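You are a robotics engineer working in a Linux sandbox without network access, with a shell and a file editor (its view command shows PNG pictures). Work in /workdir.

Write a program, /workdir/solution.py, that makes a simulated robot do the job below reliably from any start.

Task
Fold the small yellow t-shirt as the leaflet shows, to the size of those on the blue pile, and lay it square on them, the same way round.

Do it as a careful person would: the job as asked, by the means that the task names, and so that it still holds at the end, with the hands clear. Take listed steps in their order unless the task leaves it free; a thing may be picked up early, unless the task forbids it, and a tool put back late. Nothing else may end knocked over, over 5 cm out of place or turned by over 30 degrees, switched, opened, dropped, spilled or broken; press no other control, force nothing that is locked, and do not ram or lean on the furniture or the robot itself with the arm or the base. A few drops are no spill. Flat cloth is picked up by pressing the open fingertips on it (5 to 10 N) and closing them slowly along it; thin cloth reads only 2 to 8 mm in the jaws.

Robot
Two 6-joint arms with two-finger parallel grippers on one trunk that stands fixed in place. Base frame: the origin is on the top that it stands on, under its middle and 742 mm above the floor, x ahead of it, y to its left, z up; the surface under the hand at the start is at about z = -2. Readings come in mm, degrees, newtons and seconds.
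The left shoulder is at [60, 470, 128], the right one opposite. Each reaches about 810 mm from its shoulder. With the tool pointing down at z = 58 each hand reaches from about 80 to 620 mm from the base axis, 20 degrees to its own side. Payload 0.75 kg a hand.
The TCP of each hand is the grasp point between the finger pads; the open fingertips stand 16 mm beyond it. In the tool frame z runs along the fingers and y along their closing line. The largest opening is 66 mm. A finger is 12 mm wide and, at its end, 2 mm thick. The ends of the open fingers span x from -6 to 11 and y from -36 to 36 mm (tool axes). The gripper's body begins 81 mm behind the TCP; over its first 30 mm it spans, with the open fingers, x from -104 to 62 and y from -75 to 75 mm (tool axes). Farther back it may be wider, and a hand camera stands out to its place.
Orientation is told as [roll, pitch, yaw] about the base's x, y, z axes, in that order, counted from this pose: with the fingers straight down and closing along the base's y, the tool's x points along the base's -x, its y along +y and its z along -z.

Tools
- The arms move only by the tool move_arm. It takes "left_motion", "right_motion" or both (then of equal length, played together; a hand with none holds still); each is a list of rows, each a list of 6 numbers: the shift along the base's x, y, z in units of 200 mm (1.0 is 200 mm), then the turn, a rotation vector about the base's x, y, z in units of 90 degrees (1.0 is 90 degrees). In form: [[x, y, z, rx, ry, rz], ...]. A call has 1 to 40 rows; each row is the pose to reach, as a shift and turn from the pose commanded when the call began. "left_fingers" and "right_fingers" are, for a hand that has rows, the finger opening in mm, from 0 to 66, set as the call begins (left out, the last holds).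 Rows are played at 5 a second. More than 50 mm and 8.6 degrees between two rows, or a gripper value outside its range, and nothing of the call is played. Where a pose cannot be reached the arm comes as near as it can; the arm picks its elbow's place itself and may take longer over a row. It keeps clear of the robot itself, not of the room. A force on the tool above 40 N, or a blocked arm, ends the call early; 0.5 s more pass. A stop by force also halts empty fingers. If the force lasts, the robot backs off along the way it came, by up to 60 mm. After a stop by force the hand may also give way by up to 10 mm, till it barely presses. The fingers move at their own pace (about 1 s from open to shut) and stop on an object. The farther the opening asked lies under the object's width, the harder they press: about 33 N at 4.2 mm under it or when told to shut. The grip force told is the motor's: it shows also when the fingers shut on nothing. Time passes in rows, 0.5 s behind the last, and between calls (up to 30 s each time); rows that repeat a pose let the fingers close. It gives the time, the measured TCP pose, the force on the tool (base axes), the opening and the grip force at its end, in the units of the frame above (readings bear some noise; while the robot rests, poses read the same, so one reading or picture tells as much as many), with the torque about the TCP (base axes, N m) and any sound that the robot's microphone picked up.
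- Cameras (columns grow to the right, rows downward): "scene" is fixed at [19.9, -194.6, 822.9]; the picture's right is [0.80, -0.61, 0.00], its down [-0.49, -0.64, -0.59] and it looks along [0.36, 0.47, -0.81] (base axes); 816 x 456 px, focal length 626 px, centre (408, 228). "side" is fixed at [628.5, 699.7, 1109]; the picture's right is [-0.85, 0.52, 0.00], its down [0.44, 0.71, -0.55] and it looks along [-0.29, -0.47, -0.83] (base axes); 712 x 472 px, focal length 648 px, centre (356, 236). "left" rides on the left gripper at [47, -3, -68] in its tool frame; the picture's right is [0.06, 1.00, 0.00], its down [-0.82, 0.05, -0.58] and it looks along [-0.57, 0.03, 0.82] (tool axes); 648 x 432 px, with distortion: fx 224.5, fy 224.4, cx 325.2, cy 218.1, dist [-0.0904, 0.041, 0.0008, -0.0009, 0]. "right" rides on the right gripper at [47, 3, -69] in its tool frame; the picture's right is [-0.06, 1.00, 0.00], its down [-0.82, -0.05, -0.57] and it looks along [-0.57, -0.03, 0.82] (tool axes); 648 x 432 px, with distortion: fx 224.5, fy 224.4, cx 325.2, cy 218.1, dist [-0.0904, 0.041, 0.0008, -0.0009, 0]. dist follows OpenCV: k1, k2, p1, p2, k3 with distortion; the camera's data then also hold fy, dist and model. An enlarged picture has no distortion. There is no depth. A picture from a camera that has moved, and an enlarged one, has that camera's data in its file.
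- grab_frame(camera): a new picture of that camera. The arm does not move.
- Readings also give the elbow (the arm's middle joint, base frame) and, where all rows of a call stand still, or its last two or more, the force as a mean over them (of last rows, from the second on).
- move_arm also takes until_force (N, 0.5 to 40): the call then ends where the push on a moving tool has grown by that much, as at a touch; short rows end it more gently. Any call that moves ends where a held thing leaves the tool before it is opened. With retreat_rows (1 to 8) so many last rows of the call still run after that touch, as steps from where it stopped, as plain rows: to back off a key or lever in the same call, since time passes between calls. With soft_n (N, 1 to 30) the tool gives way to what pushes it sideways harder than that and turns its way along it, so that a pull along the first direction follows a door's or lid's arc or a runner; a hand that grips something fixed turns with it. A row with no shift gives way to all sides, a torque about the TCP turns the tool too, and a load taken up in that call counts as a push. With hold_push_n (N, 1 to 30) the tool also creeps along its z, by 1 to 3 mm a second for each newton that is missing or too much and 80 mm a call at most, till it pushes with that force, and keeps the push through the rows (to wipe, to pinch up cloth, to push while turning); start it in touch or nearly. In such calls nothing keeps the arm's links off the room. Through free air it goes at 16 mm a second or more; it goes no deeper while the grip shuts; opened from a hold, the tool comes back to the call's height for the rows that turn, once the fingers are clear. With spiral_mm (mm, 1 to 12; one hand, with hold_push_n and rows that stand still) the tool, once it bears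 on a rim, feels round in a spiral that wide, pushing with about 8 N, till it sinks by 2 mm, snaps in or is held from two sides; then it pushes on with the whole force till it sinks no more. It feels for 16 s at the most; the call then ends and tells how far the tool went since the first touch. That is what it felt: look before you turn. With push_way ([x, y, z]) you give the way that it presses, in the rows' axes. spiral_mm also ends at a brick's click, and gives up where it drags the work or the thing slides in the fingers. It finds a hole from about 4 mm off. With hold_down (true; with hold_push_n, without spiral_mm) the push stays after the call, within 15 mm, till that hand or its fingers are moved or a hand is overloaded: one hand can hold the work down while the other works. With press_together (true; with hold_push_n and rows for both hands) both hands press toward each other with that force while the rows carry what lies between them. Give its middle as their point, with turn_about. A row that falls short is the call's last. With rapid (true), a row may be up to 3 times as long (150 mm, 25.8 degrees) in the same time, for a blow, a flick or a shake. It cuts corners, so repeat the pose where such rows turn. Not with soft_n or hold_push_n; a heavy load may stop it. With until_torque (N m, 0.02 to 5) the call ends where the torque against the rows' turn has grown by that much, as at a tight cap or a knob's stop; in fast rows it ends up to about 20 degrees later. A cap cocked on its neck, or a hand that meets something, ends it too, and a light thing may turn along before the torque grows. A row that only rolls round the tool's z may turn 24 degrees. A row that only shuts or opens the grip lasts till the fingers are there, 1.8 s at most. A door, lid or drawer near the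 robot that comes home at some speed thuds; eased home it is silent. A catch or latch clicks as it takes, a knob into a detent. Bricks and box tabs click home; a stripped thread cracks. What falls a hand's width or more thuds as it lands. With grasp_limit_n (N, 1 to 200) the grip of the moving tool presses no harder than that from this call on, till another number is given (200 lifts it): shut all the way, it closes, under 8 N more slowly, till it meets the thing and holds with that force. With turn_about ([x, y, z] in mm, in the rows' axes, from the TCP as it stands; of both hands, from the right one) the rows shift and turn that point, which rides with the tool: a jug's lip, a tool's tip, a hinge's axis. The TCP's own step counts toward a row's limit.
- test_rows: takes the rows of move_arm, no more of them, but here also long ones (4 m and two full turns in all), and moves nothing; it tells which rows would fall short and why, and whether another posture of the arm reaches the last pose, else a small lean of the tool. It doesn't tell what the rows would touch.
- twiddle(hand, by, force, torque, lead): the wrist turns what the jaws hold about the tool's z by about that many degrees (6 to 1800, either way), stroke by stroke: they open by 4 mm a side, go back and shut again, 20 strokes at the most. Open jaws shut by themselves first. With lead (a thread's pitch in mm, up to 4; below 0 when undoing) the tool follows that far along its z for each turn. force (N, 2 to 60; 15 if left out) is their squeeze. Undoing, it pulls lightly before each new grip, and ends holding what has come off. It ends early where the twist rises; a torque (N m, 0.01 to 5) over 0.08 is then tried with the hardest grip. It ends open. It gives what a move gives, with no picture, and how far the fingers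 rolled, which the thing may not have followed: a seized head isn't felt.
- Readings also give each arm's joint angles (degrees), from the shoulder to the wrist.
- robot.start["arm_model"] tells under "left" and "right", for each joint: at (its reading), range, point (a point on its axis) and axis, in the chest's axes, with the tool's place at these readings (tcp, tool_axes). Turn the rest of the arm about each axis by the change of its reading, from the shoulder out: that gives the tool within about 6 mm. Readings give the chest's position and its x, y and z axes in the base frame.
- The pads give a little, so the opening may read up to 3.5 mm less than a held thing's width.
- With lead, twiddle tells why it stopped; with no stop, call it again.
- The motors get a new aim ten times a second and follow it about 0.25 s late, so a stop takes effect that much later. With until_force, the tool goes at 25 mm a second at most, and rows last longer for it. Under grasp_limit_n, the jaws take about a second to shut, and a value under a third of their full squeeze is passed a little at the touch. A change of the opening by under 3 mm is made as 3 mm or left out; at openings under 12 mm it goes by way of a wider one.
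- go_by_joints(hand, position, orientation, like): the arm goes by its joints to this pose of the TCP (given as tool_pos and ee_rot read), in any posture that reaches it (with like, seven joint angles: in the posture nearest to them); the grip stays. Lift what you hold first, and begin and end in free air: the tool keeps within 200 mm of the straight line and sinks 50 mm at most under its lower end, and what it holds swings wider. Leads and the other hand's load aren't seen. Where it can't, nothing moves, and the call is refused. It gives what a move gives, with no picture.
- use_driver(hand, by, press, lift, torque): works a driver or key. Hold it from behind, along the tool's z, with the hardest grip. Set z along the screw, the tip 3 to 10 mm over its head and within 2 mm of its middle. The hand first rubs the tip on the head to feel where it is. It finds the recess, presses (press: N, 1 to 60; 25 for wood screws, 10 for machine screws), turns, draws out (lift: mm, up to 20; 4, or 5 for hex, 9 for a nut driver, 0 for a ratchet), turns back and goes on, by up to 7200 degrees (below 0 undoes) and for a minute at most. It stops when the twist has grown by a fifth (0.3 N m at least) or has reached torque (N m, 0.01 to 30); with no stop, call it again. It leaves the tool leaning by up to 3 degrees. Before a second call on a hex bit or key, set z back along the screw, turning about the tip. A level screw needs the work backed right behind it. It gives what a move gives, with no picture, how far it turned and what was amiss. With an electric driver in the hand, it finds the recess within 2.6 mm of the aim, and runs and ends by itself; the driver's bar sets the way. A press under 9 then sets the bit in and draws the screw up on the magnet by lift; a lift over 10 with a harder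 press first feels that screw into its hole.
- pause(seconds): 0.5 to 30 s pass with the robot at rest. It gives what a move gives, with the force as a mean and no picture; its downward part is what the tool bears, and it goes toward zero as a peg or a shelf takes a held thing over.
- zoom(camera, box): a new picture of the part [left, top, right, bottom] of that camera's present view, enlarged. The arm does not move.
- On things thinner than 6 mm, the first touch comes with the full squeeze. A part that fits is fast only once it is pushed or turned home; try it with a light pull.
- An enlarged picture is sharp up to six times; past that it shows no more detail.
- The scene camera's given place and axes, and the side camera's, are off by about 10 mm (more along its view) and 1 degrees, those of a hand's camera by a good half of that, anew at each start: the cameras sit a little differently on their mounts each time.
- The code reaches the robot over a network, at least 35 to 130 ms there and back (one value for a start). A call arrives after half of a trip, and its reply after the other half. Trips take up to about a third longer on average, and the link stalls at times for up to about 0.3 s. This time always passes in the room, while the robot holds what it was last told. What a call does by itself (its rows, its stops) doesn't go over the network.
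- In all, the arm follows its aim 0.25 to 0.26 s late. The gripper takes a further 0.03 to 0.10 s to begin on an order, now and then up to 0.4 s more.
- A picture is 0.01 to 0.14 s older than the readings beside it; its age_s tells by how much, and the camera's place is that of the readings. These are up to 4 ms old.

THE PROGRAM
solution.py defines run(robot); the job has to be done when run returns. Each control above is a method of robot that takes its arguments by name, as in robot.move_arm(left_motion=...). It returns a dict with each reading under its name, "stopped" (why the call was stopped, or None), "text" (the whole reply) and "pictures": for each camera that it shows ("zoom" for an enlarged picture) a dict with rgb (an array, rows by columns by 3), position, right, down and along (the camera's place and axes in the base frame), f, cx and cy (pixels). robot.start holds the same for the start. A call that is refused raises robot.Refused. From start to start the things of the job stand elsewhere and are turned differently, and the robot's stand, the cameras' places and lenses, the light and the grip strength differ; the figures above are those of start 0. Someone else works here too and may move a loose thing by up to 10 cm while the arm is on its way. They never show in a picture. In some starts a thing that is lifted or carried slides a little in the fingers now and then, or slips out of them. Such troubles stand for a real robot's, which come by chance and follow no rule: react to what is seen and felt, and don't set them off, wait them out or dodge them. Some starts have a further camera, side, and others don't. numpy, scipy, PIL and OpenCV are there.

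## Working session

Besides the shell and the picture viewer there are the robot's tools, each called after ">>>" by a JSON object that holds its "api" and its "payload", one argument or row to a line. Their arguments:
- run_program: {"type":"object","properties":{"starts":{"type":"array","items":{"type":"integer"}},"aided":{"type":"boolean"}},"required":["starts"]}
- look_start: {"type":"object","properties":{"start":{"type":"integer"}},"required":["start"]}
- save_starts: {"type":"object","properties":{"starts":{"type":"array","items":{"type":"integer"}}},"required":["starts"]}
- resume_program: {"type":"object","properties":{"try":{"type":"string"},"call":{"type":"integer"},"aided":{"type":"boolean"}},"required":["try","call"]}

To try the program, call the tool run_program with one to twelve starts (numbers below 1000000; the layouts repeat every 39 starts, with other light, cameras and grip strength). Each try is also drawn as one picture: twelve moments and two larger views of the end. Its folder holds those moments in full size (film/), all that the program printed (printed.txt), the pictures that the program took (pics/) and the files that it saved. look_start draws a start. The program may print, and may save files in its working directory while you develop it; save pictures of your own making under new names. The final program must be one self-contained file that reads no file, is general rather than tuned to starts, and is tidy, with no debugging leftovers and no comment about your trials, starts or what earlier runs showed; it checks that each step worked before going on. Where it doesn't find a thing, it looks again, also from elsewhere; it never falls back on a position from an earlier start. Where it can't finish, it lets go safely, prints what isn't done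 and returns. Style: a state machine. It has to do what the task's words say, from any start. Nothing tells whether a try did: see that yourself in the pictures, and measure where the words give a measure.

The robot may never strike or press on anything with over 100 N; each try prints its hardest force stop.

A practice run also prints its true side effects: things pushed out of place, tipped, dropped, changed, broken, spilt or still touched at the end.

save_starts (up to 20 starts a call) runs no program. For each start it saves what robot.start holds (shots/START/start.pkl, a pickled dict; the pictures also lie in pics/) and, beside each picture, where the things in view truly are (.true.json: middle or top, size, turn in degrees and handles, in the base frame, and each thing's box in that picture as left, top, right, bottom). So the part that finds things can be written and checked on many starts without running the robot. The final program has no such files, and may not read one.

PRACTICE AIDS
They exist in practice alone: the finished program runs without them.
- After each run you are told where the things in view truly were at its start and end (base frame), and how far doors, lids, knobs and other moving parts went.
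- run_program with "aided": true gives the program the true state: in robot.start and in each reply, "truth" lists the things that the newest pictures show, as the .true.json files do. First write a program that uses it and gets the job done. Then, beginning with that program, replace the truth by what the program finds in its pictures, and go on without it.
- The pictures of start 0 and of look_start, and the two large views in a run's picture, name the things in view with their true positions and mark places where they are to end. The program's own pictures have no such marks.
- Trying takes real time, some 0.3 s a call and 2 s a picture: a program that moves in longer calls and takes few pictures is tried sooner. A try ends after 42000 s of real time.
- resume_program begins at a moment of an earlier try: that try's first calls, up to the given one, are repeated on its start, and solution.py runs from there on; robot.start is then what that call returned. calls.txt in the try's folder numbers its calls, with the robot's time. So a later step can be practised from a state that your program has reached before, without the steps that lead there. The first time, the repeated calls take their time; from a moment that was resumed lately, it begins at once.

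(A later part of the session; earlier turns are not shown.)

```bash
cd /workdir; sed -n 330,600p src/80_job.py; cat exp/par.py; tail -8 exp/e9.py; cat exp/devjob.py exp/devtail.py
```

```text
    def hang_from(self, grasps):
        """Hangs the shirt from the first of these corners in reach and lays it down lengthwise, away from the pile."""
        first = "left" if self.pile.frame.origin[1] < 0 else "right"

        def plan(option):
            grasp, hand, place = option
            down = self.on_cloth(hand, grasp, 0.5)
            above = down.point + 70 * UP
            stops = [down, Stop(above, grasp.ridge, 0.5), *self.rope_stops(hand, above, grasp.ridge, place)]
            return self.hands.plan_anew({hand: stops}, 36)[0]

        paths = first_possible(plan, itertools.product(grasps, (first, OTHER[first]), self.places["rope"][:3]))
        self.hands.go(self.pinch(paths, 36), step=70)
        self.hands.let_go(paths)
        return self.assess

    def string_out(self):
        """Takes the corner that sticks out most, or that hung lowest, so that an end of the shirt comes out."""
        cloth = self.sight.cloth
        tips = sorted(cloth.tips(), key=lambda tip: self.crowded(self.corner(tip[0]).point) + (
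            50 * tip[1] - norm(tip[0] - cloth.core()) if self.tail is None else 300 * tip[1] + norm(tip[0] - self.tail)))
        return self.hang_from([self.corner(tip) for tip, _ in tips])

    def turn_over(self):
        """Takes the sleeve next to the pile over to the other side, which turns the shirt face down."""
        return self.hang_from([self.sleeve_tips()["left" if self.pile.frame.origin[1] > 0 else "right"]])

    def lay_stops(self, place, ridges, gap, lay):
        """Lowers the hanging shirt so that it trails behind the hands and ends flat at the place."""
        flat = max(24, lay.hang - lay.trail + 20)
        track = [(lay.trail + 12, lay.hang + 25), *np.linspace((lay.trail, lay.hang - 20), (38, flat), 9), (8, 9)]
        return [abreast(place.frame.place((u, 0)), leftward(place.left * place.frame.across), gap,
                        self.planner.table + z, ridges, 0.1 if z > 150 else 1.0, lay.lean * place.frame.along * (z < 150))
                for u, z in track]

    def plan_lift(self, grasps, place, gap, lay, lean=(0.0, 0.0)):
        """Plans the whole of picking up two corners, drawing them apart and laying the shirt at the place."""
        line = grasps["left"].point - grasps["right"].point
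        start = np.r_[grasps["right"].point + line / 2, leftward(line), min(gap, norm(line)), 70]
        end = np.r_[place.frame.place((lay.trail + 12, 0)), leftward(place.left * place.frame.across), gap, lay.hang + 25]
        ridges = {hand: grasps[hand].ridge - start[2] for hand in HANDS}
        shares = np.linspace(0, 1, 7)[:, None] ** [1.6, 1.6, 1.3, 1, 0.8]
        stops = [{hand: self.on_cloth(hand, grasps[hand], 1.0, lean) for hand in HANDS}]
        stops += [abreast(x[:2], *x[2:], ridges, 0.1) for x in start + shares * (end - start)]
        stops += self.lay_stops(place, ridges, lay.gap, lay)
        paths = self.hands.plan_anew(by_hand(stops), lay.opening)[0]
        return {hand: path[:9] for hand, path in paths.items()}, ridges, place

    def lay_down(self, place, ridges, gap, lay):
        stops = self.lay_stops(place, ridges, gap, lay)
        self.hands.go(self.hands.plan_on(by_hand(stops)), step=60)
        self.hands.settle({hand: stop.point for hand, stop in stops[-1].items()})
        self.last_held = [self.hands.tips(hand)[:2] for hand in HANDS]
        self.last_lay, self.tail = lay, place.frame.place((lay.trail + 100, 0))
        self.hands.let_go(HANDS)
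        return self.assess

    def spread_by_ends(self):
        return self.spread(self.far_pairs()[:4])

    def spread_by_sleeves(self):
        return self.spread([self.sleeve_tips()])

    def spread(self, pairs):
        """Hangs the shirt between the first of these pairs of corners in reach and lays it down broadside."""
        def plan(option):
            grasps, place = option
            return self.plan_lift(grasps, place, min(norm(grasps["left"].point - grasps["right"].point) - 15, 420), SPREAD)

        try:
            paths, ridges, place = first_possible(plan, itertools.product(pairs, self.places["spread"][:4]))
        except NoWay:
            return self.string_out
        paths = self.pinch(paths, SPREAD.opening)
        self.hands.go({hand: [*path[:-1], 0.85 * path[-2] + 0.15 * path[-1]] for hand, path in paths.items()}, step=70)
        self.hands.draw_apart({hand: path[-1] for hand, path in paths.items()})
        return self.lay_down(place, ridges, min(self.hands.gap() + 2, SPREAD.gap), SPREAD)

    def lay_by_hem(self):
        """Hangs the shirt from the hem's corners and lays it flat, the same side up."""
        cloth, hem, grasps = self.sight.cloth, self.hem, {}
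        for hand in HANDS:
            side = SIDE[hand] * np.sign(hem.across[1])
            outward = unit(side * hem.across - hem.along)
            corner = cloth.farthest(outward, hem.place((0, side * HALF_HEM)), 45)
            grasps[hand] = Grasp(corner - self.HEM_INSET * outward, hem.angle + side * self.HEM_SLANT)
        try:
            paths, ridges, place = first_possible(
                lambda place: self.plan_lift(grasps, place, FLAT.gap - 20, FLAT, self.HEM_LEAN * hem.along), self.places["flat"][:5])
        except NoWay:
            return self.spread_by_sleeves
        paths = self.pinch(paths, FLAT.opening)
        gap = min(self.hands.gap() + 12, FLAT.gap)
        self.hands.go({hand: path[:-1] for hand, path in paths.items()}, step=70)
        return self.lay_down(place, ridges, gap, FLAT)

    # ------------------------------------------------------------ folding

    def arc(self, hand, start, crease, fold, ridge):
        """Stops that take a pinched edge over the crease."""
        u, v = crease.local(start)
        end, level = -u - fold.allowance, self.hands.level[hand]
        return [Stop(at_height(crease.place(((u + end) / 2 - (end - u) / 2 * np.cos(angle), v)),
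                               level + fold.height * angle / np.pi - fold.rise * u * np.sin(angle)),
                     ridge, 1.0, False, 0.4 * np.cos(angle) * crease.along) for angle in between(0, np.pi, 8)]

    def share_out(self, points, way, opening):
        """Joint paths for the easiest way to share out these points among the hands."""
        plans = []
        for hands in itertools.permutations(HANDS, len(points)):
            try:
                plans.append(self.hands.plan_anew({hand: way(hand, point) for hand, point in zip(hands, points)}, opening))
            except NoWay:
                continue
        if not plans:
            raise NoWay("the hands cannot get at the shirt where it lies")
        return min(plans, key=lambda plan: plan[1])[0]

    def fold_over(self, points, crease, fold):
        hands, ridge = self.hands, crease.angle + np.pi / 2
        paths = self.share_out(points, lambda hand, point: [
            self.on_cloth(hand, Grasp(point, ridge)), *self.arc(hand, point, crease, fold, ridge)], fold.opening)
        self.pinch(paths, fold.opening)
        ways = {hand: self.arc(hand, hands.tips(hand), crease, fold, hands.ridge(hand)) for hand in paths}
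        hands.go(hands.plan_on(ways), step=35)
        hands.settle({hand: way[-1].point for hand, way in ways.items()})
        hands.let_go(paths, 22)

    def slide(self, points, frame, goal):
        """Presses the fingertips on these points of the frame and slides the shirt till the frame is at the goal."""
        paths = self.share_out(points, lambda hand, point: [
            self.on_cloth(hand, Grasp(x[:2], x[2]), 0.1)
            for x in np.linspace([*frame.place(point), frame.angle], [*goal.place(point), goal.angle], 3)], 24)
        self.hands.wipe(paths, 24)

    def cuff(self, side):
        """Where to pinch the sleeve's end, clear of the things around it."""
        cloth = self.sight.cloth
        u, v = self.hem.local(cloth.rim).T
        room = ROOM.sample(np.minimum(self.room.tall, self.room.low + 10), cloth.rim)
        return cloth.inside(cloth.rim[np.argmax(np.minimum(side * v, 215) - 0.3 * abs(u - 325)
                                                - 1.5 * np.maximum(0, 22 - room))], 10)

    def fold_side(self):
        """Folds one side in by the hem's corner and the cuff, beginning with the side next to the pile."""
        self.undone = "the sides are not folded in"
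        cloth, hem = self.sight.cloth, self.hem
        side = -self.folded[0] if self.folded else np.sign(hem.local(self.pile.frame.origin)[1])
        self.fold_over([cloth.inside(hem.place((28, side * HALF_HEM)), 8), self.cuff(side)],
                       Frame(hem.place((0, side * self.pile.width / 2)), hem.angle - side * np.pi / 2), self.SIDE_FOLD)
        self.folded.append(side)
        return self.check_side if len(self.folded) == 2 else self.draw_nearer

    def draw_nearer(self):
        """Slides the shirt toward its first crease, so that both hands reach the other side."""
        side = self.folded[0]
        goal = self.room.nearer(self.hem, side, self.hem.local(self.cuff(-side)))
        if norm(goal.origin - self.hem.origin) > 5:
            self.slide([(50, side * 55), (320, side * 55)], self.hem, goal)
            self.hem = goal
        return self.check_side

    def check_side(self):
        """Finds the first crease anew, since the shirt is measured from it."""
        cloth, first, half = self.look(7), self.folded[0], self.pile.width / 2
        rim = np.r_[along_polyline([(20, first * half), (340, first * half)], 10), along_polyline([(0, -70), (0, 70)], 16)]
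        self.hem, depths = cloth.fit(self.hem, rim)
        if np.median(abs(depths)) > 6:
            raise Trouble("the side did not fold straight")
        return self.fold_hem if len(self.folded) == 2 else self.fold_side

    def fold_hem(self):
        self.undone = "the hem is not folded up"
        cloth = self.sight.cloth
        strip = self.strip = fit_block(cloth, self.hem.angle)
        crease = Frame(strip.frame.place((strip.length - self.pile.length + self.SHORTER, 0)), strip.frame.angle)
        self.fold_over([cloth.inside(strip.frame.place((0, side * 62)), 9) for side in (1, -1)], crease, self.HEM_FOLD)
        self.hem = crease
        return self.draw_clear

    def draw_clear(self):
        """Slides the packet to where the hands have room at its collar end."""
        goal = self.room.clear_of_things(self.hem, self.pile.length)
        if norm(goal.origin - self.hem.origin) > 5:
            self.slide([(45, 62), (45, -62)], self.hem, goal)
        return self.carry_to_pile

    def carry_stops(self, packet, grips, across):
        """Stops that take all layers at the shoulders, hang the packet up and lay it on the pile the other side up."""
        pile, top, frame = self.pile.frame, self.pile_top, packet.frame
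        left = np.sign(frame.across[1])
        first, last = leftward(left * frame.across), leftward(-left * pile.across)
        gap, off = across[0] - across[1], left * np.mean(across)
        hang = frame.local(np.mean(grips, 0))[0] - self.CARRY_OPENING / 2
        ridges, tilt = dict.fromkeys(HANDS, 0.0), self.TILT
        stops = [{hand: Stop(at_height(grip, self.hands.level[hand] + self.CARRY_OPENING / 2 * np.sin(tilt)), first,
                             3.0, True, slope=-tilt * frame.along) for hand, grip in zip(HANDS, grips)}]
        high = top + hang + 55
        for share in (0.15, 0.45, 0.75, 1):
            stops.append(abreast(frame.place((hang - 0.7 * hang * share ** 1.5, off)), first, gap, high * share,
                                 ridges, 0.5, -0.5 * (1 - share) * frame.along))
        begin, end = frame.place((0.3 * hang, off)), pile.place((self.TOUCH, -off))
        for x in between([*begin, first], [*end, last], 5):
            clear_of_mast = np.sqrt(max(0, 1 - (x[1] / 210) ** 2)) * 150
            stops.append(abreast(np.array([max(x[0], clear_of_mast or x[0]), x[1]]), x[2], gap, high, ridges, 0.5))
        for share in np.linspace(0, 1, 8):
            u, z = self.TOUCH + (hang - self.TOUCH) * share, top + 20 + (hang - 20 - self.SINK) * (1 - share ** 1.25)
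            stops.append(abreast(pile.place((u, -off)), last, gap, z, ridges, 1.0, -self.LAY_LEAN * share * pile.along))
        return stops

    def carry_to_pile(self):
        """Hangs the packet from its collar end, which keeps its folds shut, and lays it on the pile."""
        self.undone = "the shirt is not on the pile"
        self.look_at_pile()
        hands, cloth = self.hands, self.look(10)
        packet = self.packet = fit_block(cloth, self.hem.angle)
        u, v = packet.frame.local(cloth.rim).T

        def plan(across):
            grips = [packet.frame.place((u[abs(v - place) < 5].max() - self.CARRY_INSET, place))
                     for place in np.sign(packet.frame.across[1]) * np.array(across)]
            stops = self.carry_stops(packet, grips, across)
            return stops, hands.plan_anew(by_hand(stops), self.CARRY_OPENING)[0]

        stops, paths = first_possible(plan, [(64, -64), (69, -69), (40, -70), (70, -40)])
        paths = hands.pinch(paths, self.CARRY_OPENING, dict.fromkeys(HANDS, -packet.frame.along))
        hands.go({hand: path[:2] for hand, path in paths.items()})
        self.snap()
        hands.go({hand: path[2:9] for hand, path in paths.items()})
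        self.snap()
        hands.go({hand: path[9:] for hand, path in paths.items()}, step=30)
        hands.settle({hand: stop.point for hand, stop in stops[-1].items()})
        self.snap()
        hands.let_go(HANDS, self.LOOSE, self.COMB * self.pile.frame.along)
        return self.check_pile

    def check_pile(self):
        views = [self.view_of_pile()]
        z = self.pile_top + 14
        self.sight = Sight(Outline(MAP, self.shirt_in(views, z)[0]), mosaic(views, MAP, z), views)
        self.packet = fit_block(self.sight.cloth, self.pile.frame.angle)
        return self.finish

    # ------------------------------------------------------------ ending

    def recover(self, state, trouble):
        """Puts down whatever is held and gets the hands clear, so that the job can go on from a new look."""
        print("%s: %s" % (state.__name__, str(trouble)[:60]))
        hands = self.hands
        try:
            holders = sorted((hand for hand in hands.holding if self.arms.opening(hand) >= 0.5),
                             key=lambda hand: SIDE[hand] * self.pile.frame.origin[1])[:1]
            hands.holding = set(holders)
            hands.let_go([hand for hand in HANDS if hand not in holders])
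            for hand in holders:
                hands.travel({OTHER[hand]: [parked(OTHER[hand])]})
                hands.go(first_possible(lambda place: hands.plan_on(
                    {hand: self.rope_stops(hand, hands.tips(hand) + 30 * UP, 0.0, place)}), self.places["rope"][:4]), step=70)
                hands.let_go([hand])
        except (Trouble, self.robot.Refused):
            hands.holding = set()
            self.arms.play({hand: [shifted(hand, self.arms.joints(hand), 40 * UP)] for hand in HANDS}, 30)
        return self.assess if self.places else None

    def finish(self):
        if self.leaflet_home:
            self.look_at_leaflet()
            self.slide_leaflet(self.leaflet_home)
        self.hands.travel({hand: [parked(hand)] for hand in HANDS}, OPEN)


class Par(Job):
    SIDE_FOLD=Fold(34,.9,6,16); HEM_FOLD=Fold(32,.75,40,28); SHORTER=0; TILT=.13; CARRY_OPENING=66; CARRY_INSET=25; TOUCH=5; SINK=5; LOOSE=40; COMB=35; LAY_LEAN=.7
    HEM_INSET=11; HEM_SLANT=np.pi/4; HEM_LEAN=.4
    def snap(s):
        s.robot.grab_frame(camera='scene'); [s.hands.view(h) for h in HANDS]; s.robot.shirt()
    def blk(s,name,b,ref=None):
        note('BLOCK',name,b.frame.origin if ref is None else ref.local(b.frame.origin),round(wrap(b.frame.angle-(ref.angle if ref else 0))/DEG,1),np.array(b[1:]))
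    def fold_hem(s):
        try: return Job.fold_hem(s)
        finally: s.blk('strip',s.strip)
    def slide(s,p,f,g):
        note('NOTE slide',f.origin,round(f.angle/DEG),'to',g.origin,round(g.angle/DEG)); Job.slide(s,p,f,g)
    def check_pile(s):
        s.blk('packet',s.packet)
        try: n=Job.check_pile(s)
        finally: s.show(s.sight.image)
        s.blk('laid',s.packet,s.pile.frame); s.blk('pile',s.pile); return n
        s.blk('laid',s.packet,s.pile.frame); s.blk('pile',s.pile); return n
MOST_ROUNDS=9
class Dev(Par):
    def run(s):
        k=START%3
        if k==1: s.CARRY_OPENING=56; s.CARRY_INSET=21
        if k==2: s.TILT=.26; s.CARRY_INSET=27
        Job.run(s)

class DevLog(Dev):
    def show(s,im):
        n=s.robot.n; cv2.imwrite(f'o{n:03d}.png',np.uint8(np.clip(im[::-1,::-1,::-1]*210,0,255))[30:470,40:-60]); keep(f'o{n:03d}',(s.robot.shirt(),np.float16(im)))
    def look(s,*a):
        c=Dev.look(s,*a); s.show(s.sight.image); return c
    def choose_places(s):
        Dev.choose_places(s); note('places',{k:(v[0].frame.origin,round(v[0].frame.angle/DEG),round(v[0].cost,1)) for k,v in s.places.items()},'level',s.hands.level,'pile',s.pile.frame.place((s.pile.length/2,0)),round(s.pile.frame.angle/DEG),np.array([*s.pile[1:],s.pile_top]),'leaflet',s.leaflet and (s.leaflet.origin,round(s.leaflet.angle/DEG)))
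        keep('cal',(s.arms.errors,s.hands.white,s.hands.fingers,None))
    def assess(s):
        n=Dev.assess(s); h,l=find_hem(s.sight.cloth); note('ROUND',s.rounds,'area',int(s.sight.cloth.area),'like',round(l,2),'len',h and h.local(s.sight.cloth.rim).max(0),'print',h and s.print_shows(),'->',n.__name__); return n
    def recover(s,state,t):
        note('TROUBLE',state.__name__,t,_tb.format_exc().split('\n')[3:-2:2] if isinstance(t,NoWay) else ''); return Dev.recover(s,state,t)
def run(robot): DevLog(robot).run()

# ======== development only
import pickle as _pk, time as _tm, os as _os, sys as _sys, traceback as _tb
np.set_printoptions(precision=1,suppress=True,linewidth=220)
START=int(_os.getcwd().split('start')[-1].split('_')[0]) if 'start' in _os.getcwd() else 0
_LOG=[]
def note(*a):
    with open('notes.txt','a') as f: print(*a,file=f)
def keep(name,obj): _pk.dump(obj,open(name+'.pkl','wb'))
class Proxy:
    def __init__(s,r): s.r=r; s.start=r.start; s.Refused=r.Refused; s.t0=_tm.time(); s.truth=r.start.get('truth',[]); s.n=0
    def __getattr__(s,name):
        def call(**kw):
            o=getattr(s.r,name)(**kw); s.n+=1
            pics=o.get('pictures') or {}
            for c,p in pics.items(): cv2.imwrite(f'c{s.n:03d}_{c}.png',np.ascontiguousarray(p['rgb'][...,::-1]),[cv2.IMWRITE_PNG_COMPRESSION,1])
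            _LOG.append((name,kw,{**o,'pictures':{c:{k:v for k,v in p.items() if k!='rgb'} for c,p in pics.items()}}))
            if o.get('truth'): s.truth=o['truth']
            if name=='move_arm':
                hs=[h for h in HANDS if h+'_motion' in kw]
                note(f"#{s.n} {o['time']:.1f}s/{_tm.time()-s.t0:.0f} rows {len(kw[hs[0]+'_motion'])}",*[f"{h[0]}:{read_pose(o,h)[0].round().astype(int)} F{np.array(o[h+'_ft_force'])} w{o[h+'_gripper_width']}/{o[h+'_finger_force']:.0f}" for h in hs],(o['stopped'] or '')[:70])
                for l in o['text'].split('\n'):
                    if not any(k in l for k in('left_','right_','chest','time:','joints allow','stopped in')): note('   !!',l)
            elif pics: note(f'#{s.n} pic',*pics)
            return o
        return call
    def shirt(s):
        for t in s.truth:
            if 'yellow' in t['name']:
                note('  truth own',np.int_(t['own_corners']).tolist(),'neck',t['neck'],'open',t['lies_open'],'top',t['top_z'],{k:v for k,v in t.items() if k not in('own_corners','neck','lies_open','top_z','name','centre','corners','box')}); return t
_run=run
def run(robot):
    p=Proxy(robot)
    try: _run(p)
    except Exception: note(_tb.format_exc()); print(_tb.format_exc()[-90:])
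    finally: keep('log',_LOG)
```

```bash
cd /workdir; cat src/40_calib.py src/60_cloth.py src/65_room.py
```

```text
# ---------------------------------------------------------------- calibration

ERROR_SPREAD = np.r_[np.array([1.5, 0.7, 0.8, 4, 2, 3, 0.5, 0.5, 0.5]) * DEG, 5, 5, 8]
FINGER_CORNERS = np.array([[7.5, -33.0, 0.0], [7.5, 33.0, 0.0]])


def finger_mask(views):
    """The fingers are what stays dark in all pictures of one hand."""
    bright = np.sort([view.rgb.max(2) for view in views], 0)[-2]
    dark = bright < 0.58 * np.median(bright[:150])
    dark[:120] = False
    return grown(grown(dark, -1), 1)


def finger_corners(mask, view):
    """Pixels of the fingertips' near inner corners."""
    point, axes = view.mount
    middle = -point @ axes
    split = view.matrix[0, 2] + view.matrix[0, 0] * middle[0] / middle[2]
    corners = []
    for sign in (-1, 1):
        score = np.where(sign * (columns - split) > 0, rows + 0.6 * sign * columns, np.inf)
        best = score < score.min() + 0.7
        corners.append([columns[best].mean() - 0.8 * sign, rows[best].mean() - 0.8])
    return np.array(corners)


def features(view):
    """Keypoints' rays and descriptors, from the plain picture and from its view from above."""
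    sift = cv2.SIFT_create(1200, contrastThreshold=0.008)
    grid = Grid((-150, -500), (520, 500), 1.5)
    grey = cv2.cvtColor(view.rgb, cv2.COLOR_RGB2GRAY)
    clear = grown(view.clear, -8)
    flat, flat_clear = view.from_above(grid, 25.0, grey, clear)
    found = []
    for image, mask in ((grey, clear), (flat, grown(flat_clear > 0.99, -4))):
        points, descriptors = sift.detectAndCompute(image, mask.astype(np.uint8))
        if len(points) < 2:
            found.append(None)
            continue
        pixels = np.array([point.pt for point in points]) - 0.25
        if image is flat:
            pixels = view.project(at_height(grid.place(pixels), 25.0))
        found.append((view.local_rays(pixels), descriptors))
    return found


def match_views(views):
    """Arrays (first view, second view, ray in the first, ray in the second) of like keypoints."""
    found = [features(view) for view in views]
    matcher, matches = cv2.BFMatcher(), []
    for i, j in itertools.combinations(range(len(views)), 2):
        if norm(views[i].position - views[j].position) < 40:
            continue
        for one, two in zip(found[i], found[j]):
            if one is None or two is None:
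                continue
            pairs = [(a.queryIdx, a.trainIdx) for a, b in matcher.knnMatch(one[1], two[1], 2)
                     if a.distance < 0.72 * b.distance]
            if len(pairs) < 5:
                continue
            first, second = np.transpose(pairs)
            a, b = one[0][first], two[0][second]
            miss, _, depth = meet(views[i].position, a @ views[i].axes.T,
                                  views[j].position, b @ views[j].axes.T)
            good = np.flatnonzero((abs(miss) < 0.15) & (depth > 80) & (depth < 2500))
            matches += [(i, j, a[k], b[k]) for k in good[::1 + len(good) // 40]]
    return [np.array(column) for column in zip(*matches)]


def meet(origin_a, a, origin_b, b):
    """For pairs of rays: the angle by which they miss, where they meet, and how far off that is."""
    across, base = np.cross(a, b), origin_b - origin_a
    off_a, off_b = np.cross(base, a), np.cross(base, b)
    size = (across ** 2).sum(-1) + 1e-9
    far_a, far_b = (off_b * across).sum(-1) / size, (off_a * across).sum(-1) / size
    miss = (base * across).sum(-1) / np.sqrt((off_a ** 2 + off_b ** 2).sum(-1))
    point = (origin_a + far_a[:, None] * a + origin_b + far_b[:, None] * b) / 2
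    return miss, point, np.minimum(far_a, far_b)


def points_in_space(views):
    """The points that views with true camera places agree on."""
    matches = match_views(views)
    if not matches:
        return np.zeros((0, 3))
    first, second, ray_a, ray_b = matches
    position, axes = np.array([view.position for view in views]), np.array([view.axes for view in views])
    a, b = np.einsum("nij,nj->ni", axes[first], ray_a), np.einsum("nij,nj->ni", axes[second], ray_b)
    miss, points, _ = meet(position[first], a, position[second], b)
    return points[(abs(miss) < 0.012) & (norm(a - b) > 0.15)]


def calibrate(views, fingers):
    """Finds the joints' offsets and the cameras' mounts that make all pictures agree.

    Returns the errors for each hand, and the points in space that the pictures agree on.
    """
    matches = match_views(views)
    if not matches:
        return None, np.zeros((0, 3))
    first, second, ray_a, ray_b = matches
    own = {hand: [k for k, view in enumerate(views) if view.hand == hand] for hand in HANDS}
    joints = np.array([view.joints for view in views])
    mount_point, mount_axes = (np.array([view.mount[k] for view in views]) for k in (0, 1))
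    sample = {hand: views[own[hand][-1]] for hand in HANDS}
    tip_rays = {hand: view.local_rays(finger_corners(fingers[hand], view))
                for hand, view in sample.items()}

    def evaluate(x):
        position, axes, tips = np.zeros((len(views), 3)), np.zeros((len(views), 3, 3)), []
        for hand, errors in zip(HANDS, x.reshape(2, -1) * ERROR_SPREAD):
            k, twist = own[hand], turn(errors[6:9])
            point, tool = forward(hand, joints[k] + errors[:6])
            position[k] = point + np.einsum("nij,nj->ni", tool, mount_point[k] + errors[9:])
            axes[k] = tool @ twist @ mount_axes[k]
            seen = unit(FINGER_CORNERS - sample[hand].mount[0] - errors[9:])
            tips.append(seen @ twist @ sample[hand].mount[1] - tip_rays[hand])
        a, b = np.einsum("nij,nj->ni", axes[first], ray_a), np.einsum("nij,nj->ni", axes[second], ray_b)
        miss, points, _ = meet(position[first], a, position[second], b)
        return miss, np.ravel(tips), points, norm(a - b)

    def residuals(x, scale):
        miss, tips = evaluate(x)[:2]
        return np.r_[0.5 * np.sign(miss) * np.sqrt(np.log1p((miss / scale) ** 2)), tips / 0.003, x]

    x = np.zeros(2 * len(ERROR_SPREAD))
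    for scale in (0.04, 0.012, 0.005, 0.0025):
        x = least_squares(residuals, x, args=(scale,), max_nfev=20).x
    miss, _, points, spread = evaluate(x)
    errors = dict(zip(HANDS, x.reshape(2, -1) * ERROR_SPREAD))
    return errors, points[(abs(miss) < 0.003) & (spread > 0.15)]



# ---------------------------------------------------------------- the shirt's shape

# The flat shirt in its own frame: u runs from the hem to the collar, v across from the middle.
HALF_HEM, SHIRT_LENGTH = 155.0, 420.0
HALF_BODY = np.array([(0, HALF_HEM), (360, HALF_HEM), (SHIRT_LENGTH, 45)])
SLEEVE = np.array([(245, HALF_HEM), (220, 205), (300, 250), (360, HALF_HEM)])
CUFF = np.array([266.0, 214.0])


class Frame:
    """A place and a direction on the table."""

    def __init__(self, origin, angle):
        self.origin, self.angle = np.array(origin, float), angle
        self.along, self.across = heading(angle), normal(heading(angle))

    def place(self, local):
        return self.origin + np.asarray(local, float) @ [self.along, self.across]

    def local(self, xy):
        return (np.asarray(xy)[..., :2] - self.origin) @ np.transpose([self.along, self.across])


def along_polyline(corners, step):
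    corners = np.asarray(corners, float)
    return np.concatenate([np.linspace(a, b, 1 + int(norm(a - b) / step), endpoint=False)
                           for a, b in zip(corners, corners[1:])])


class Outline:
    """What a thing covers of the table."""

    def __init__(self, grid, mask):
        self.grid, self.mask = grid, mask
        self.points = grid.xy[mask]
        self.area = len(self.points) * grid.cell ** 2
        inside, outside = (cv2.distanceTransform(np.uint8(part), cv2.DIST_L2, 5) for part in (mask, ~mask))
        self.field = cv2.GaussianBlur(inside - outside - (mask - 0.5), (0, 0), 1) * grid.cell
        contour = max(cv2.findContours(np.uint8(mask), cv2.RETR_EXTERNAL, cv2.CHAIN_APPROX_NONE)[0], key=len)
        self.rim = grid.place(contour[:, 0])
        self.bends = grid.place(cv2.approxPolyDP(contour, 7 / grid.cell, True)[:, 0])

    def core(self):
        return np.average(self.points, 0, self.field[self.mask] ** 4)

    def depth(self, xy):
        """How far inside the outline these places lie."""
        return self.grid.sample(self.field, xy)

    def inward(self, tip, reach=40):
        """The way into the cloth from a place on its rim, and the share of the cloth around that place."""
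        near = self.points[norm(self.points - tip) < reach]
        return unit(near.mean(0) - tip), len(near) * self.grid.cell ** 2 / (np.pi * reach ** 2)

    def farthest(self, way, around, reach):
        near = self.rim[norm(self.rim - around) < max(reach, norm(self.rim - around).min() + 5)]
        return near[np.argmax(near @ way)]

    def inside(self, near, inset):
        """The place this far inside the rim, where the rim is nearest."""
        edge = self.rim[norm(self.rim - near).argmin()]
        return edge + inset * self.inward(edge, 20)[0]

    def tips(self):
        """The outline's corners, each with the share of cloth around it."""
        shares = [self.inward(bend)[1] for bend in self.bends]
        return [(bend, share) for bend, share in zip(self.bends, shares) if share < 0.43]

    def fit(self, frame, rim, stiffness=10.0):
        """Moves the frame so that these points of its own, a little sheared or widened, lie on the rim.

        Gives the frame and the points' depths.
        """
        def misfit(x):
            bent = rim + np.outer(rim[:, 1], x[3:]) / HALF_HEM
            return np.r_[self.depth(Frame(frame.origin + x[:2], frame.angle + x[2] / 200).place(bent)),
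                         np.tile(x[3:], 20) * stiffness / 10]
        x = least_squares(misfit, np.zeros(5), loss="cauchy", f_scale=3, max_nfev=30).x
        return Frame(frame.origin + x[:2], frame.angle + x[2] / 200), misfit(x)[:len(rim)]


def find_hem(cloth):
    """The frame of the straight end that looks most like the hem, and how well it does (0 to 1)."""
    sides = [along_polyline([(5, side * HALF_HEM), (125, side * HALF_HEM)], 10) for side in (1, -1)]
    end = along_polyline([(0, 5 - HALF_HEM), (0, HALF_HEM)], 10)
    best = (None, 0.0)
    for (a, _), (b, _) in itertools.permutations(cloth.tips(), 2):
        frame = Frame((a + b) / 2, bearing(normal(b - a)))
        if not 250 < norm(a - b) < 345 or cloth.depth(frame.place((80, 0))) < 30:
            continue
        frame, depths = cloth.fit(frame, np.concatenate([*sides, end]), 1.0)
        parts = np.split(np.exp(-(depths / 10) ** 2), [len(sides[0]), 2 * len(sides[0])])
        u, v = frame.local(cloth.rim).T
        beyond = np.maximum(-u, abs(v) - HALF_HEM)[u < 125].max(initial=0)
        likeness = np.prod([part.mean() for part in parts]) ** (1 / 3) * np.exp(-(beyond / 55) ** 4)
        best = max(best, (frame, likeness), key=lambda found: found[1])
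    return best


# A folded thing: the frame at the middle of its square end, its size, and how far its outline is off square.
Block = namedtuple("Block", "frame length width bulge dent")


def fit_block(outline, angle):
    """Measures a folded shirt whose collar points about that way."""
    frame = Frame(outline.points.mean(0), angle)
    for _ in range(4):
        u, v = frame.local(outline.rim).T
        band = (u > u.min() + 25) & (u < u.max() - 45) & (abs(v) > 40)
        sides = [band & (v * sign > 0) for sign in (1, -1)]
        if min(side.sum() for side in sides) < 10:
            raise Trouble("it has no straight sides")
        slope = np.mean([theilslopes(v[side][::3], u[side][::3])[0] for side in sides])
        frame = Frame(frame.origin, frame.angle + slope)
    left, right = (np.median(v[side]) for side in sides)
    foot = (u < 0) & (v < left - 20) & (v > right + 20)
    if not foot.any():
        raise Trouble("it has no straight end")
    end = np.median(u[foot])
    beyond = np.maximum.reduce([v - left, right - v, end - u])
    return Block(Frame(frame.place((end, (left + right) / 2)), frame.angle), u.max() - end, left - right,
                 beyond.max(), -beyond[band | foot].min())


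# ---------------------------------------------------------------- the other things on the table

MAP = Grid((-180, -520), (600, 560), 1.5)
CARD_LEAN, CARD_HALF_WIDTH, CARD_HEIGHT = 28 * DEG, 210.0, 265.0


def find_leaflet(points, table):
    """The frame at the middle of the leaflet's foot, pointing to its back, from points on its print."""
    height = points[:, 2] - table
    points = points[(height > 12) & (height < CARD_HEIGHT) & (points[:, 0] > 250) & (norm(points) < 900)]
    setback, high = (points[:, 2] - table) * np.tan(CARD_LEAN), points[:, 2] > table + 60
    if high.sum() < 30:
        return None
    votes = []
    for angle in np.arange(-50, 50) * DEG:
        feet = np.sort((points[:, :2] @ heading(angle) - setback)[high])
        counts = np.searchsorted(feet, feet + 12) - np.arange(len(feet))
        votes.append((counts.max(), angle, feet[counts.argmax()] + 6))
    _, angle, foot = max(votes)
    frame = Frame(foot * heading(angle), angle)
    u, v = frame.local(points).T
    on_card = abs(u - setback) < 10
    on_card &= abs(v - np.median(v[on_card])) < 1.5 * CARD_HALF_WIDTH
    if on_card.sum() < 50 or np.ptp(points[on_card, 2]) < 80:
        return None
    slope, shift = np.polyfit(v[on_card], (u - setback)[on_card], 1)
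    middle = np.sort(v[on_card])[[2, -3]].mean()
    return Frame(frame.place((shift + slope * middle, middle)), angle - slope)


def leaflet_box(frame, table):
    axes = spin(2, frame.angle) @ spin(1, CARD_LEAN)
    return Box(at_height(frame.origin, table) + axes @ [60, 0, 150], axes, (60, CARD_HALF_WIDTH + 10, 155))


def find_pile(views, z):
    """The pile's top as a block, from views that have the whole of it between them."""
    blue, seen = 0, 0
    for view in views:
        image, clear = view.colours(MAP, z)
        blue, seen = blue + (is_blue(image) & clear), seen + clear
    mask = ndimage.binary_fill_holes(largest_part(grown(grown(grown(blue > 0.7 * seen, 2), -5), 3)))
    if not 25000 < mask.sum() * MAP.cell ** 2 < 70000:
        return None
    outline = Outline(MAP, mask)
    corners = cv2.boxPoints(cv2.minAreaRect(np.float32(outline.rim)))
    frame = Frame(corners.mean(0), bearing(max(np.diff(corners, axis=0), key=norm)))
    u, v = frame.local(outline.points).T
    shade = np.log(mosaic(views, MAP, z)[..., 2] + 0.02)
    lines = abs(cv2.GaussianBlur(shade, (0, 0), 1.5) - cv2.GaussianBlur(shade, (0, 0), 4))[mask]

    def collar_signs(depth):
        """The collar's end has sloping shoulders, and the collar's seams show near it."""
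        return np.log(lines[(depth > 18) & (depth < 60) & (abs(v) < 50)].mean()) - 2 * np.log((depth < 16).sum())

    turned = collar_signs(u - u.min()) > collar_signs(u.max() - u)
    return fit_block(outline, frame.angle + np.pi * turned)


def height_of(block, points):
    """The height of a folded thing's top, from the points in space that lie on it."""
    u, v = block.frame.local(points).T
    on_top = (u > 15) & (u < block.length - 25) & (abs(v) < block.width / 2 - 15) & (abs(points[:, 2] - 50) < 50)
    return np.median(points[on_top, 2]) if on_top.sum() >= 5 else None


def pile_box(pile, table, top):
    return Box(at_height(pile.frame.place((pile.length / 2, 0)), (table + top) / 2), spin(2, pile.frame.angle),
               (pile.length / 2 + 3, pile.width / 2 + 5, (top - table) / 2))


def find_far_edge(views, table):
    """The frame, pointing outward, on the straight line ahead across which the colour changes most."""
    grid = Grid((200, -420), (680, 420), 3.0)
    image = mosaic(views, grid, table)
    bare = ~grown(is_yellow(image) | is_blue(image) | (image.sum(-1) < 0.1), 4)
    xy, colours, steps = grid.xy[bare], np.log(image[bare] + 0.02), []
    colours += 3 * (colours - colours.mean(1, keepdims=True))
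    for angle in np.arange(-25, 26) * DEG:
        strips = np.clip((xy @ heading(angle) - 340) / 3, 0, 90).astype(int)
        means = np.array([np.bincount(strips, channel, 91) for channel in colours.T]) / (np.bincount(strips, None, 91) + 1)
        step = norm((means[:, 5:-1] - means[:, 1:-5]).T)
        steps.append((step.max(), angle, 350 + 3 * step.argmax()))
    _, angle, distance = max(steps)
    return Frame(distance * heading(angle), angle)
```

```bash
cd /workdir; cat exp/off.py exp/rest.py exp/r2.py fk.sh; cat exp/t6.py; cat crop.py summ.py sh.sh; ls; ls exp
```

```text
exec(open('/workdir/dev.py').read())
import pickle as _pk,glob,os
note=print
exec(open('/workdir/exp/par.py').read()); exec(open('/workdir/exp/rest.py').read())
class RB:
    start=_pk.load(open('/workdir/shots/0/start.pkl','rb')); Refused=KeyError
def job(run,s):
    j=Par(RB); restore(j,f'{run}_start{s}'); j.dir=f'/workdir/runs/{run}_start{s}'; return j
_V={}
class _J: leaflet=None
def see(j,n):
    t,im=_pk.load(open(f'{j.dir}/o{n:03d}.pkl','rb')); im=np.float32(im)
    if j.dir not in _V: _V[j.dir]=runviews(j.dir)[0]
    V=_V[j.dir]; vs=[V[k] for k in (n-1,n) if k in V]+[V[k] for k in (n-4,n-3) if n-4 in V and n-3 in V]
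    m=Job.shirt_in(_J,vs,3)[0]; j.sight=Sight(Outline(MAP,m),im,[]); j.truth=t; return j.sight.cloth
def verbose(j):
    P=j.planner; op=P.plan; og=P.gaps; G=[]
    P.gaps=lambda *a:(G.append(og(*a)),G[-1])[1]
    def plan(ways,*a):
        G.clear()
        try: r=op(ways,*a); print('  ok',round(r[1],2),G and G[0].round()); return r
        except NoWay as e: print('  NOWAY',e,G and G[0].round(),{h:w[0].point.round() for h,w in ways.items()}); j.ways=ways; raise
    P.plan=plan
class Done(Exception): pass
def stop(*a,**k): raise Done()
import re as _re
def restore(s,run):
    d='/workdir/runs/'+run; cal=_pk.load(open(d+'/cal.pkl','rb')); s.arms.errors,s.hands.white,s.hands.fingers=cal[:3]
    t=[l for l in open(d+'/notes.txt') if l.startswith('places')][-1].replace('np.float64','').replace('None','0 0 0'); x=[float(v) for v in _re.findall(r'-?\d+\.?\d*',t[t.index('level'):])]
    s.hands.level=dict(left=x[0],right=x[1]); s.planner.table=(x[0]+x[1])/2
    s.pile=Block(Frame(np.array(x[2:4])-x[5]/2*heading(x[4]*DEG),x[4]*DEG),*x[5:9]); s.pile_top=x[9]; s.planner.things['pile']=pile_box(s.pile,s.planner.table,s.pile_top+5)
    s.set_leaflet(Frame(x[10:12],x[12]*DEG) if x[10] else None); s.far_edge=600 if x[10] else 440; s.choose_places()
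    for h in HANDS:
        p,A=s.arms.command[h]; s.arms.command[h]=p+6*UP,A

class Par(Job):
    SIDE_FOLD=Fold(34,.9,6,16); HEM_FOLD=Fold(32,.75,14,28); SHORTER=0; TILT=.3; CARRY_OPENING=56; CARRY_INSET=17; TOUCH=5; SINK=5
    HEM_INSET=11; HEM_SLANT=np.pi/4; HEM_LEAN=.4
    def snap(s):
        s.robot.grab_frame(camera='scene'); [s.hands.view(h) for h in HANDS]; s.robot.shirt()
    def blk(s,name,b,ref=None):
        note('BLOCK',name,b.frame.origin if ref is None else ref.local(b.frame.origin),round(wrap(b.frame.angle-(ref.angle if ref else 0))/DEG,1),np.array(b[1:]))
    def fold_hem(s):
        try: return Job.fold_hem(s)
        finally: s.blk('strip',s.strip)
    def slide(s,p,f,g):
        note('NOTE slide',f.origin,round(f.angle/DEG),'to',g.origin,round(g.angle/DEG)); Job.slide(s,p,f,g)
    def check_pile(s):
        s.blk('packet',s.packet)
        try: n=Job.check_pile(s)
        finally: s.show(s.sight.image)
        s.blk('laid',s.packet,s.pile.frame); s.blk('pile',s.pile); return n
import re as _re
def restore(s,run):
    d='/workdir/runs/'+run; cal=_pk.load(open(d+'/cal.pkl','rb')); s.arms.errors,s.hands.white,s.hands.fingers=cal[:3]
    t=[l for l in open(d+'/notes.txt') if l.startswith('places')][-1].replace('np.float64','').replace('None','0 0 0'); x=[float(v) for v in _re.findall(r'-?\d+\.?\d*',t[t.index('level'):])]
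    s.hands.level=dict(left=x[0],right=x[1]); s.planner.table=(x[0]+x[1])/2
    s.pile=Block(Frame(np.array(x[2:4])-x[5]/2*heading(x[4]*DEG),x[4]*DEG),*x[5:9]); s.pile_top=x[9]; s.planner.things['pile']=pile_box(s.pile,s.planner.table,s.pile_top+5)
    s.set_leaflet(Frame(x[10:12],x[12]*DEG) if x[10] else None); s.far_edge=600 if x[10] else 440; s.choose_places()
    for h in HANDS:
        p,A=s.arms.command[h]; s.arms.command[h]=p+6*UP,A
class Dev(Par):
    def run(s):
        if _os.path.exists('/tmp/fakeflag') and '/tmp/f_' in _os.getcwd(): return Job.run(s)
        restore(s,'010_start%d'%START); s.hem=find_hem(s.look())[0]; st=s.fold_side
        while st!=s.finish: note('NOTE',st.__name__); st=st()
#!/bin/bash
# dry runs, two at a time
printf '%s\n' "$@" | xargs -P2 -I{} sh -c 'OMP_NUM_THREADS=1 timeout 100 python3 fake.py {} 2>&1 | uniq | cut -c1-200 | tail -n 4 | sed "s/^/{}: /"'
exec(open('dev.py').read())
from tr import truth
def scene(s):
    th=truth(s); p=[t for t in th if 'blue' in t['name']]; l=[t for t in th if t['name']=='leaflet']
    if not p: return None,None
    p=max(p,key=lambda t:t['centre'][2]); a=wrap(p['yaw']*DEG+np.pi/2); pile=Block(Frame(np.array(p['centre'][:2])-109*heading(a),a),218,178,0,0); leaf=None
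    if l and l[0]['centre'][0]>0: a=l[0]['yaw']*DEG+np.pi/2; leaf=Frame(np.array(l[0]['centre'][:2])-94*heading(a),a)
    return pile,leaf
if __name__=='__main__':
  for s in range(39):
    pile,leaf=scene(s)
    if pile is None: print(s,None); continue
    P=Planner(); P.things['pile']=pile_box(pile,0,40); pf=pile.frame; out=[]
    for ue,dr,dep,gp in((14,-1,200,140),(175,1,175,150)):
        a1=leftward(pf.across*np.sign(pf.across[1])); down=[(ue-dr*(dep+10),40+dep+30),*np.linspace((ue-dr*(dep+10),40+dep),(ue-dr*20,70),6),(ue,53)]; best=99
        for y in(0,np.pi/2):
            try: best=min(best,P.plan(by_hand([abreast(pf.place((u,0)),a1,gp,z,dict(left=y,right=y),.5) for u,z in down]),{},{},15)[1])
            except NoWay: pass
        out.append(round(float(best),1))
    print(s,np.int_(pf.place((109,0))),round(pf.angle/DEG),'leaf',leaf and (*np.int_(leaf.origin).tolist(),round(leaf.angle/DEG)),out)
# crop.py run cols size start/oNNN ... : views cropped about the shirt, 500 mm wide unless W=
import sys,cv2,numpy as np,glob,pickle,os
exec(open('dev.py').read())
run,cols,px=sys.argv[1],int(sys.argv[2]),int(sys.argv[3]); ims=[]; Wd=float(os.environ.get('W',540))
for f in sys.argv[4:]:
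  s,ns=f.split('/'); fs=sorted(glob.glob(f'runs/{run}_*{s}*/o*.pkl'))
  if '-' in ns: a,b=map(int,ns.split('-')); fs=[g for g in fs if a<=int(g[-7:-4])<=b]
  elif ns=='last': fs=fs[-1:]
  else: fs=[g for g in fs if int(g[-7:-4]) in map(int,ns.split(','))]
  for g in fs:
    t,im=pickle.load(open(g,'rb')); im=np.float32(im); m=largest_part(grown(is_yellow(im),-2)); P=MAP.xy[m]; c=(P.min(0)+P.max(0))/2
    G=Grid(c-Wd/2,c+Wd/2-1e-3,Wd/px); a=cv2.remap(im,np.float32(MAP.pixel(G.xy)),None,cv2.INTER_LINEAR); a=np.uint8(np.clip(a[...,::-1]*210,0,255)).copy()
    if t and os.environ.get('T'):
        for k,p in enumerate(t['own_corners']): cv2.circle(a,tuple(np.int_(G.pixel(p)).tolist()),3,[(255,0,0),(255,0,0),(0,0,255),(0,0,255)][k],-1)
    if os.environ.get('G'):
        L=pickle.load(open(os.path.dirname(g)+'/log.pkl','rb'))
        for nm,kw,o in L[int(g[-7:-4]):]:
            if nm=='grab_frame' and kw['camera'] in HANDS: break
            if 'hold_push_n' in kw:
                for h in HANDS:
                    if h+'_motion' in kw:
                        e=pickle.load(open(os.path.dirname(g)+'/cal.pkl','rb'))[0][h]; p,A=forward(h,inverse(h,*read_pose(o,h))+e[:6]); q=np.int_(G.pixel([p+17*A[:,1],p-17*A[:,1]])).tolist()
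                        cv2.line(a,q[0],q[1],(0,200,0) if o[h+'_gripper_width']>.7 else (255,0,255),2)
    a=np.ascontiguousarray(a[::-1,::-1][:px,:px]); cv2.putText(a,s+' '+g[-7:-4],(2,12),0,.4,(0,0,255),1); ims.append(a)
while len(ims)%cols: ims.append(ims[0]*0)
cv2.imwrite(os.environ.get('O','v/a.png'),np.vstack([np.hstack(ims[i:i+cols]) for i in range(0,len(ims),cols)]))
import sys,glob,re
for d in sorted(glob.glob(f'runs/{sys.argv[1]}_*')):
    if len(sys.argv)>2 and d.split('start')[-1] not in sys.argv[2:]: continue
    out=[]; n=''
    for l in open(d+'/notes.txt'):
        if l[0]=='#': n=l.split()[0][1:]
        if l.startswith('ROUND'):
            w=l.split(); out.append(f"{int(w[3])//1000}k/{w[5]}{'P' if 'True' in l else ''}>{w[-1][:3].upper() if w[-1].startswith('fold') else w[-1][:3]}")
        elif l.startswith('TROUBLE'): out.append(f'[{n} '+l[8:].split('[')[0].strip()[:62]+']')
        elif l.startswith(('BLOCK','Trace','NOTE')): out.append('\n    '+n+' '+l.strip()[:150])
    print(d.split('start')[-1],*out)
#!/bin/bash
awk -v a=$3 -v b=$4 '/^#/{n=substr($1,2)+0} n>=a&&n<=b' runs/$1_*$2*/notes.txt | grep -v " pic \|stops so far" | sed 's/  */ /g;s/ rows//;s/[0-9.]*s\/[0-9]* //;s/\[ /[/g;s/, /,/g' | cut -c1-140
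crop.py
dev.py
ed.py
exp
fake.py
fk.sh
folds.py
geo.py
looksel.py
mk.sh
mont.py
pick.py
pics
rowm.py
runs
sh.sh
shots
solution.py
src
src_014
src_016
start0
summ.py
tr.py
v
ba.py
ba2.py
ba3.py
base.py
c1.py
common.py
data.py
devjob.py
devjob0.py
devtail.py
e1.py
e2.py
e3.py
e4.py
e5.py
e6.py
e7.py
e8.py
e9.py
fing.py
fit.py
k1.py
lag.py
off.py
par.py
r1.py
r2.py
rest.py
sph.py
st1.py
t1.py
t2.py
t3.py
t4.py
t5.py
t6.py
t7.py
t8.py
```

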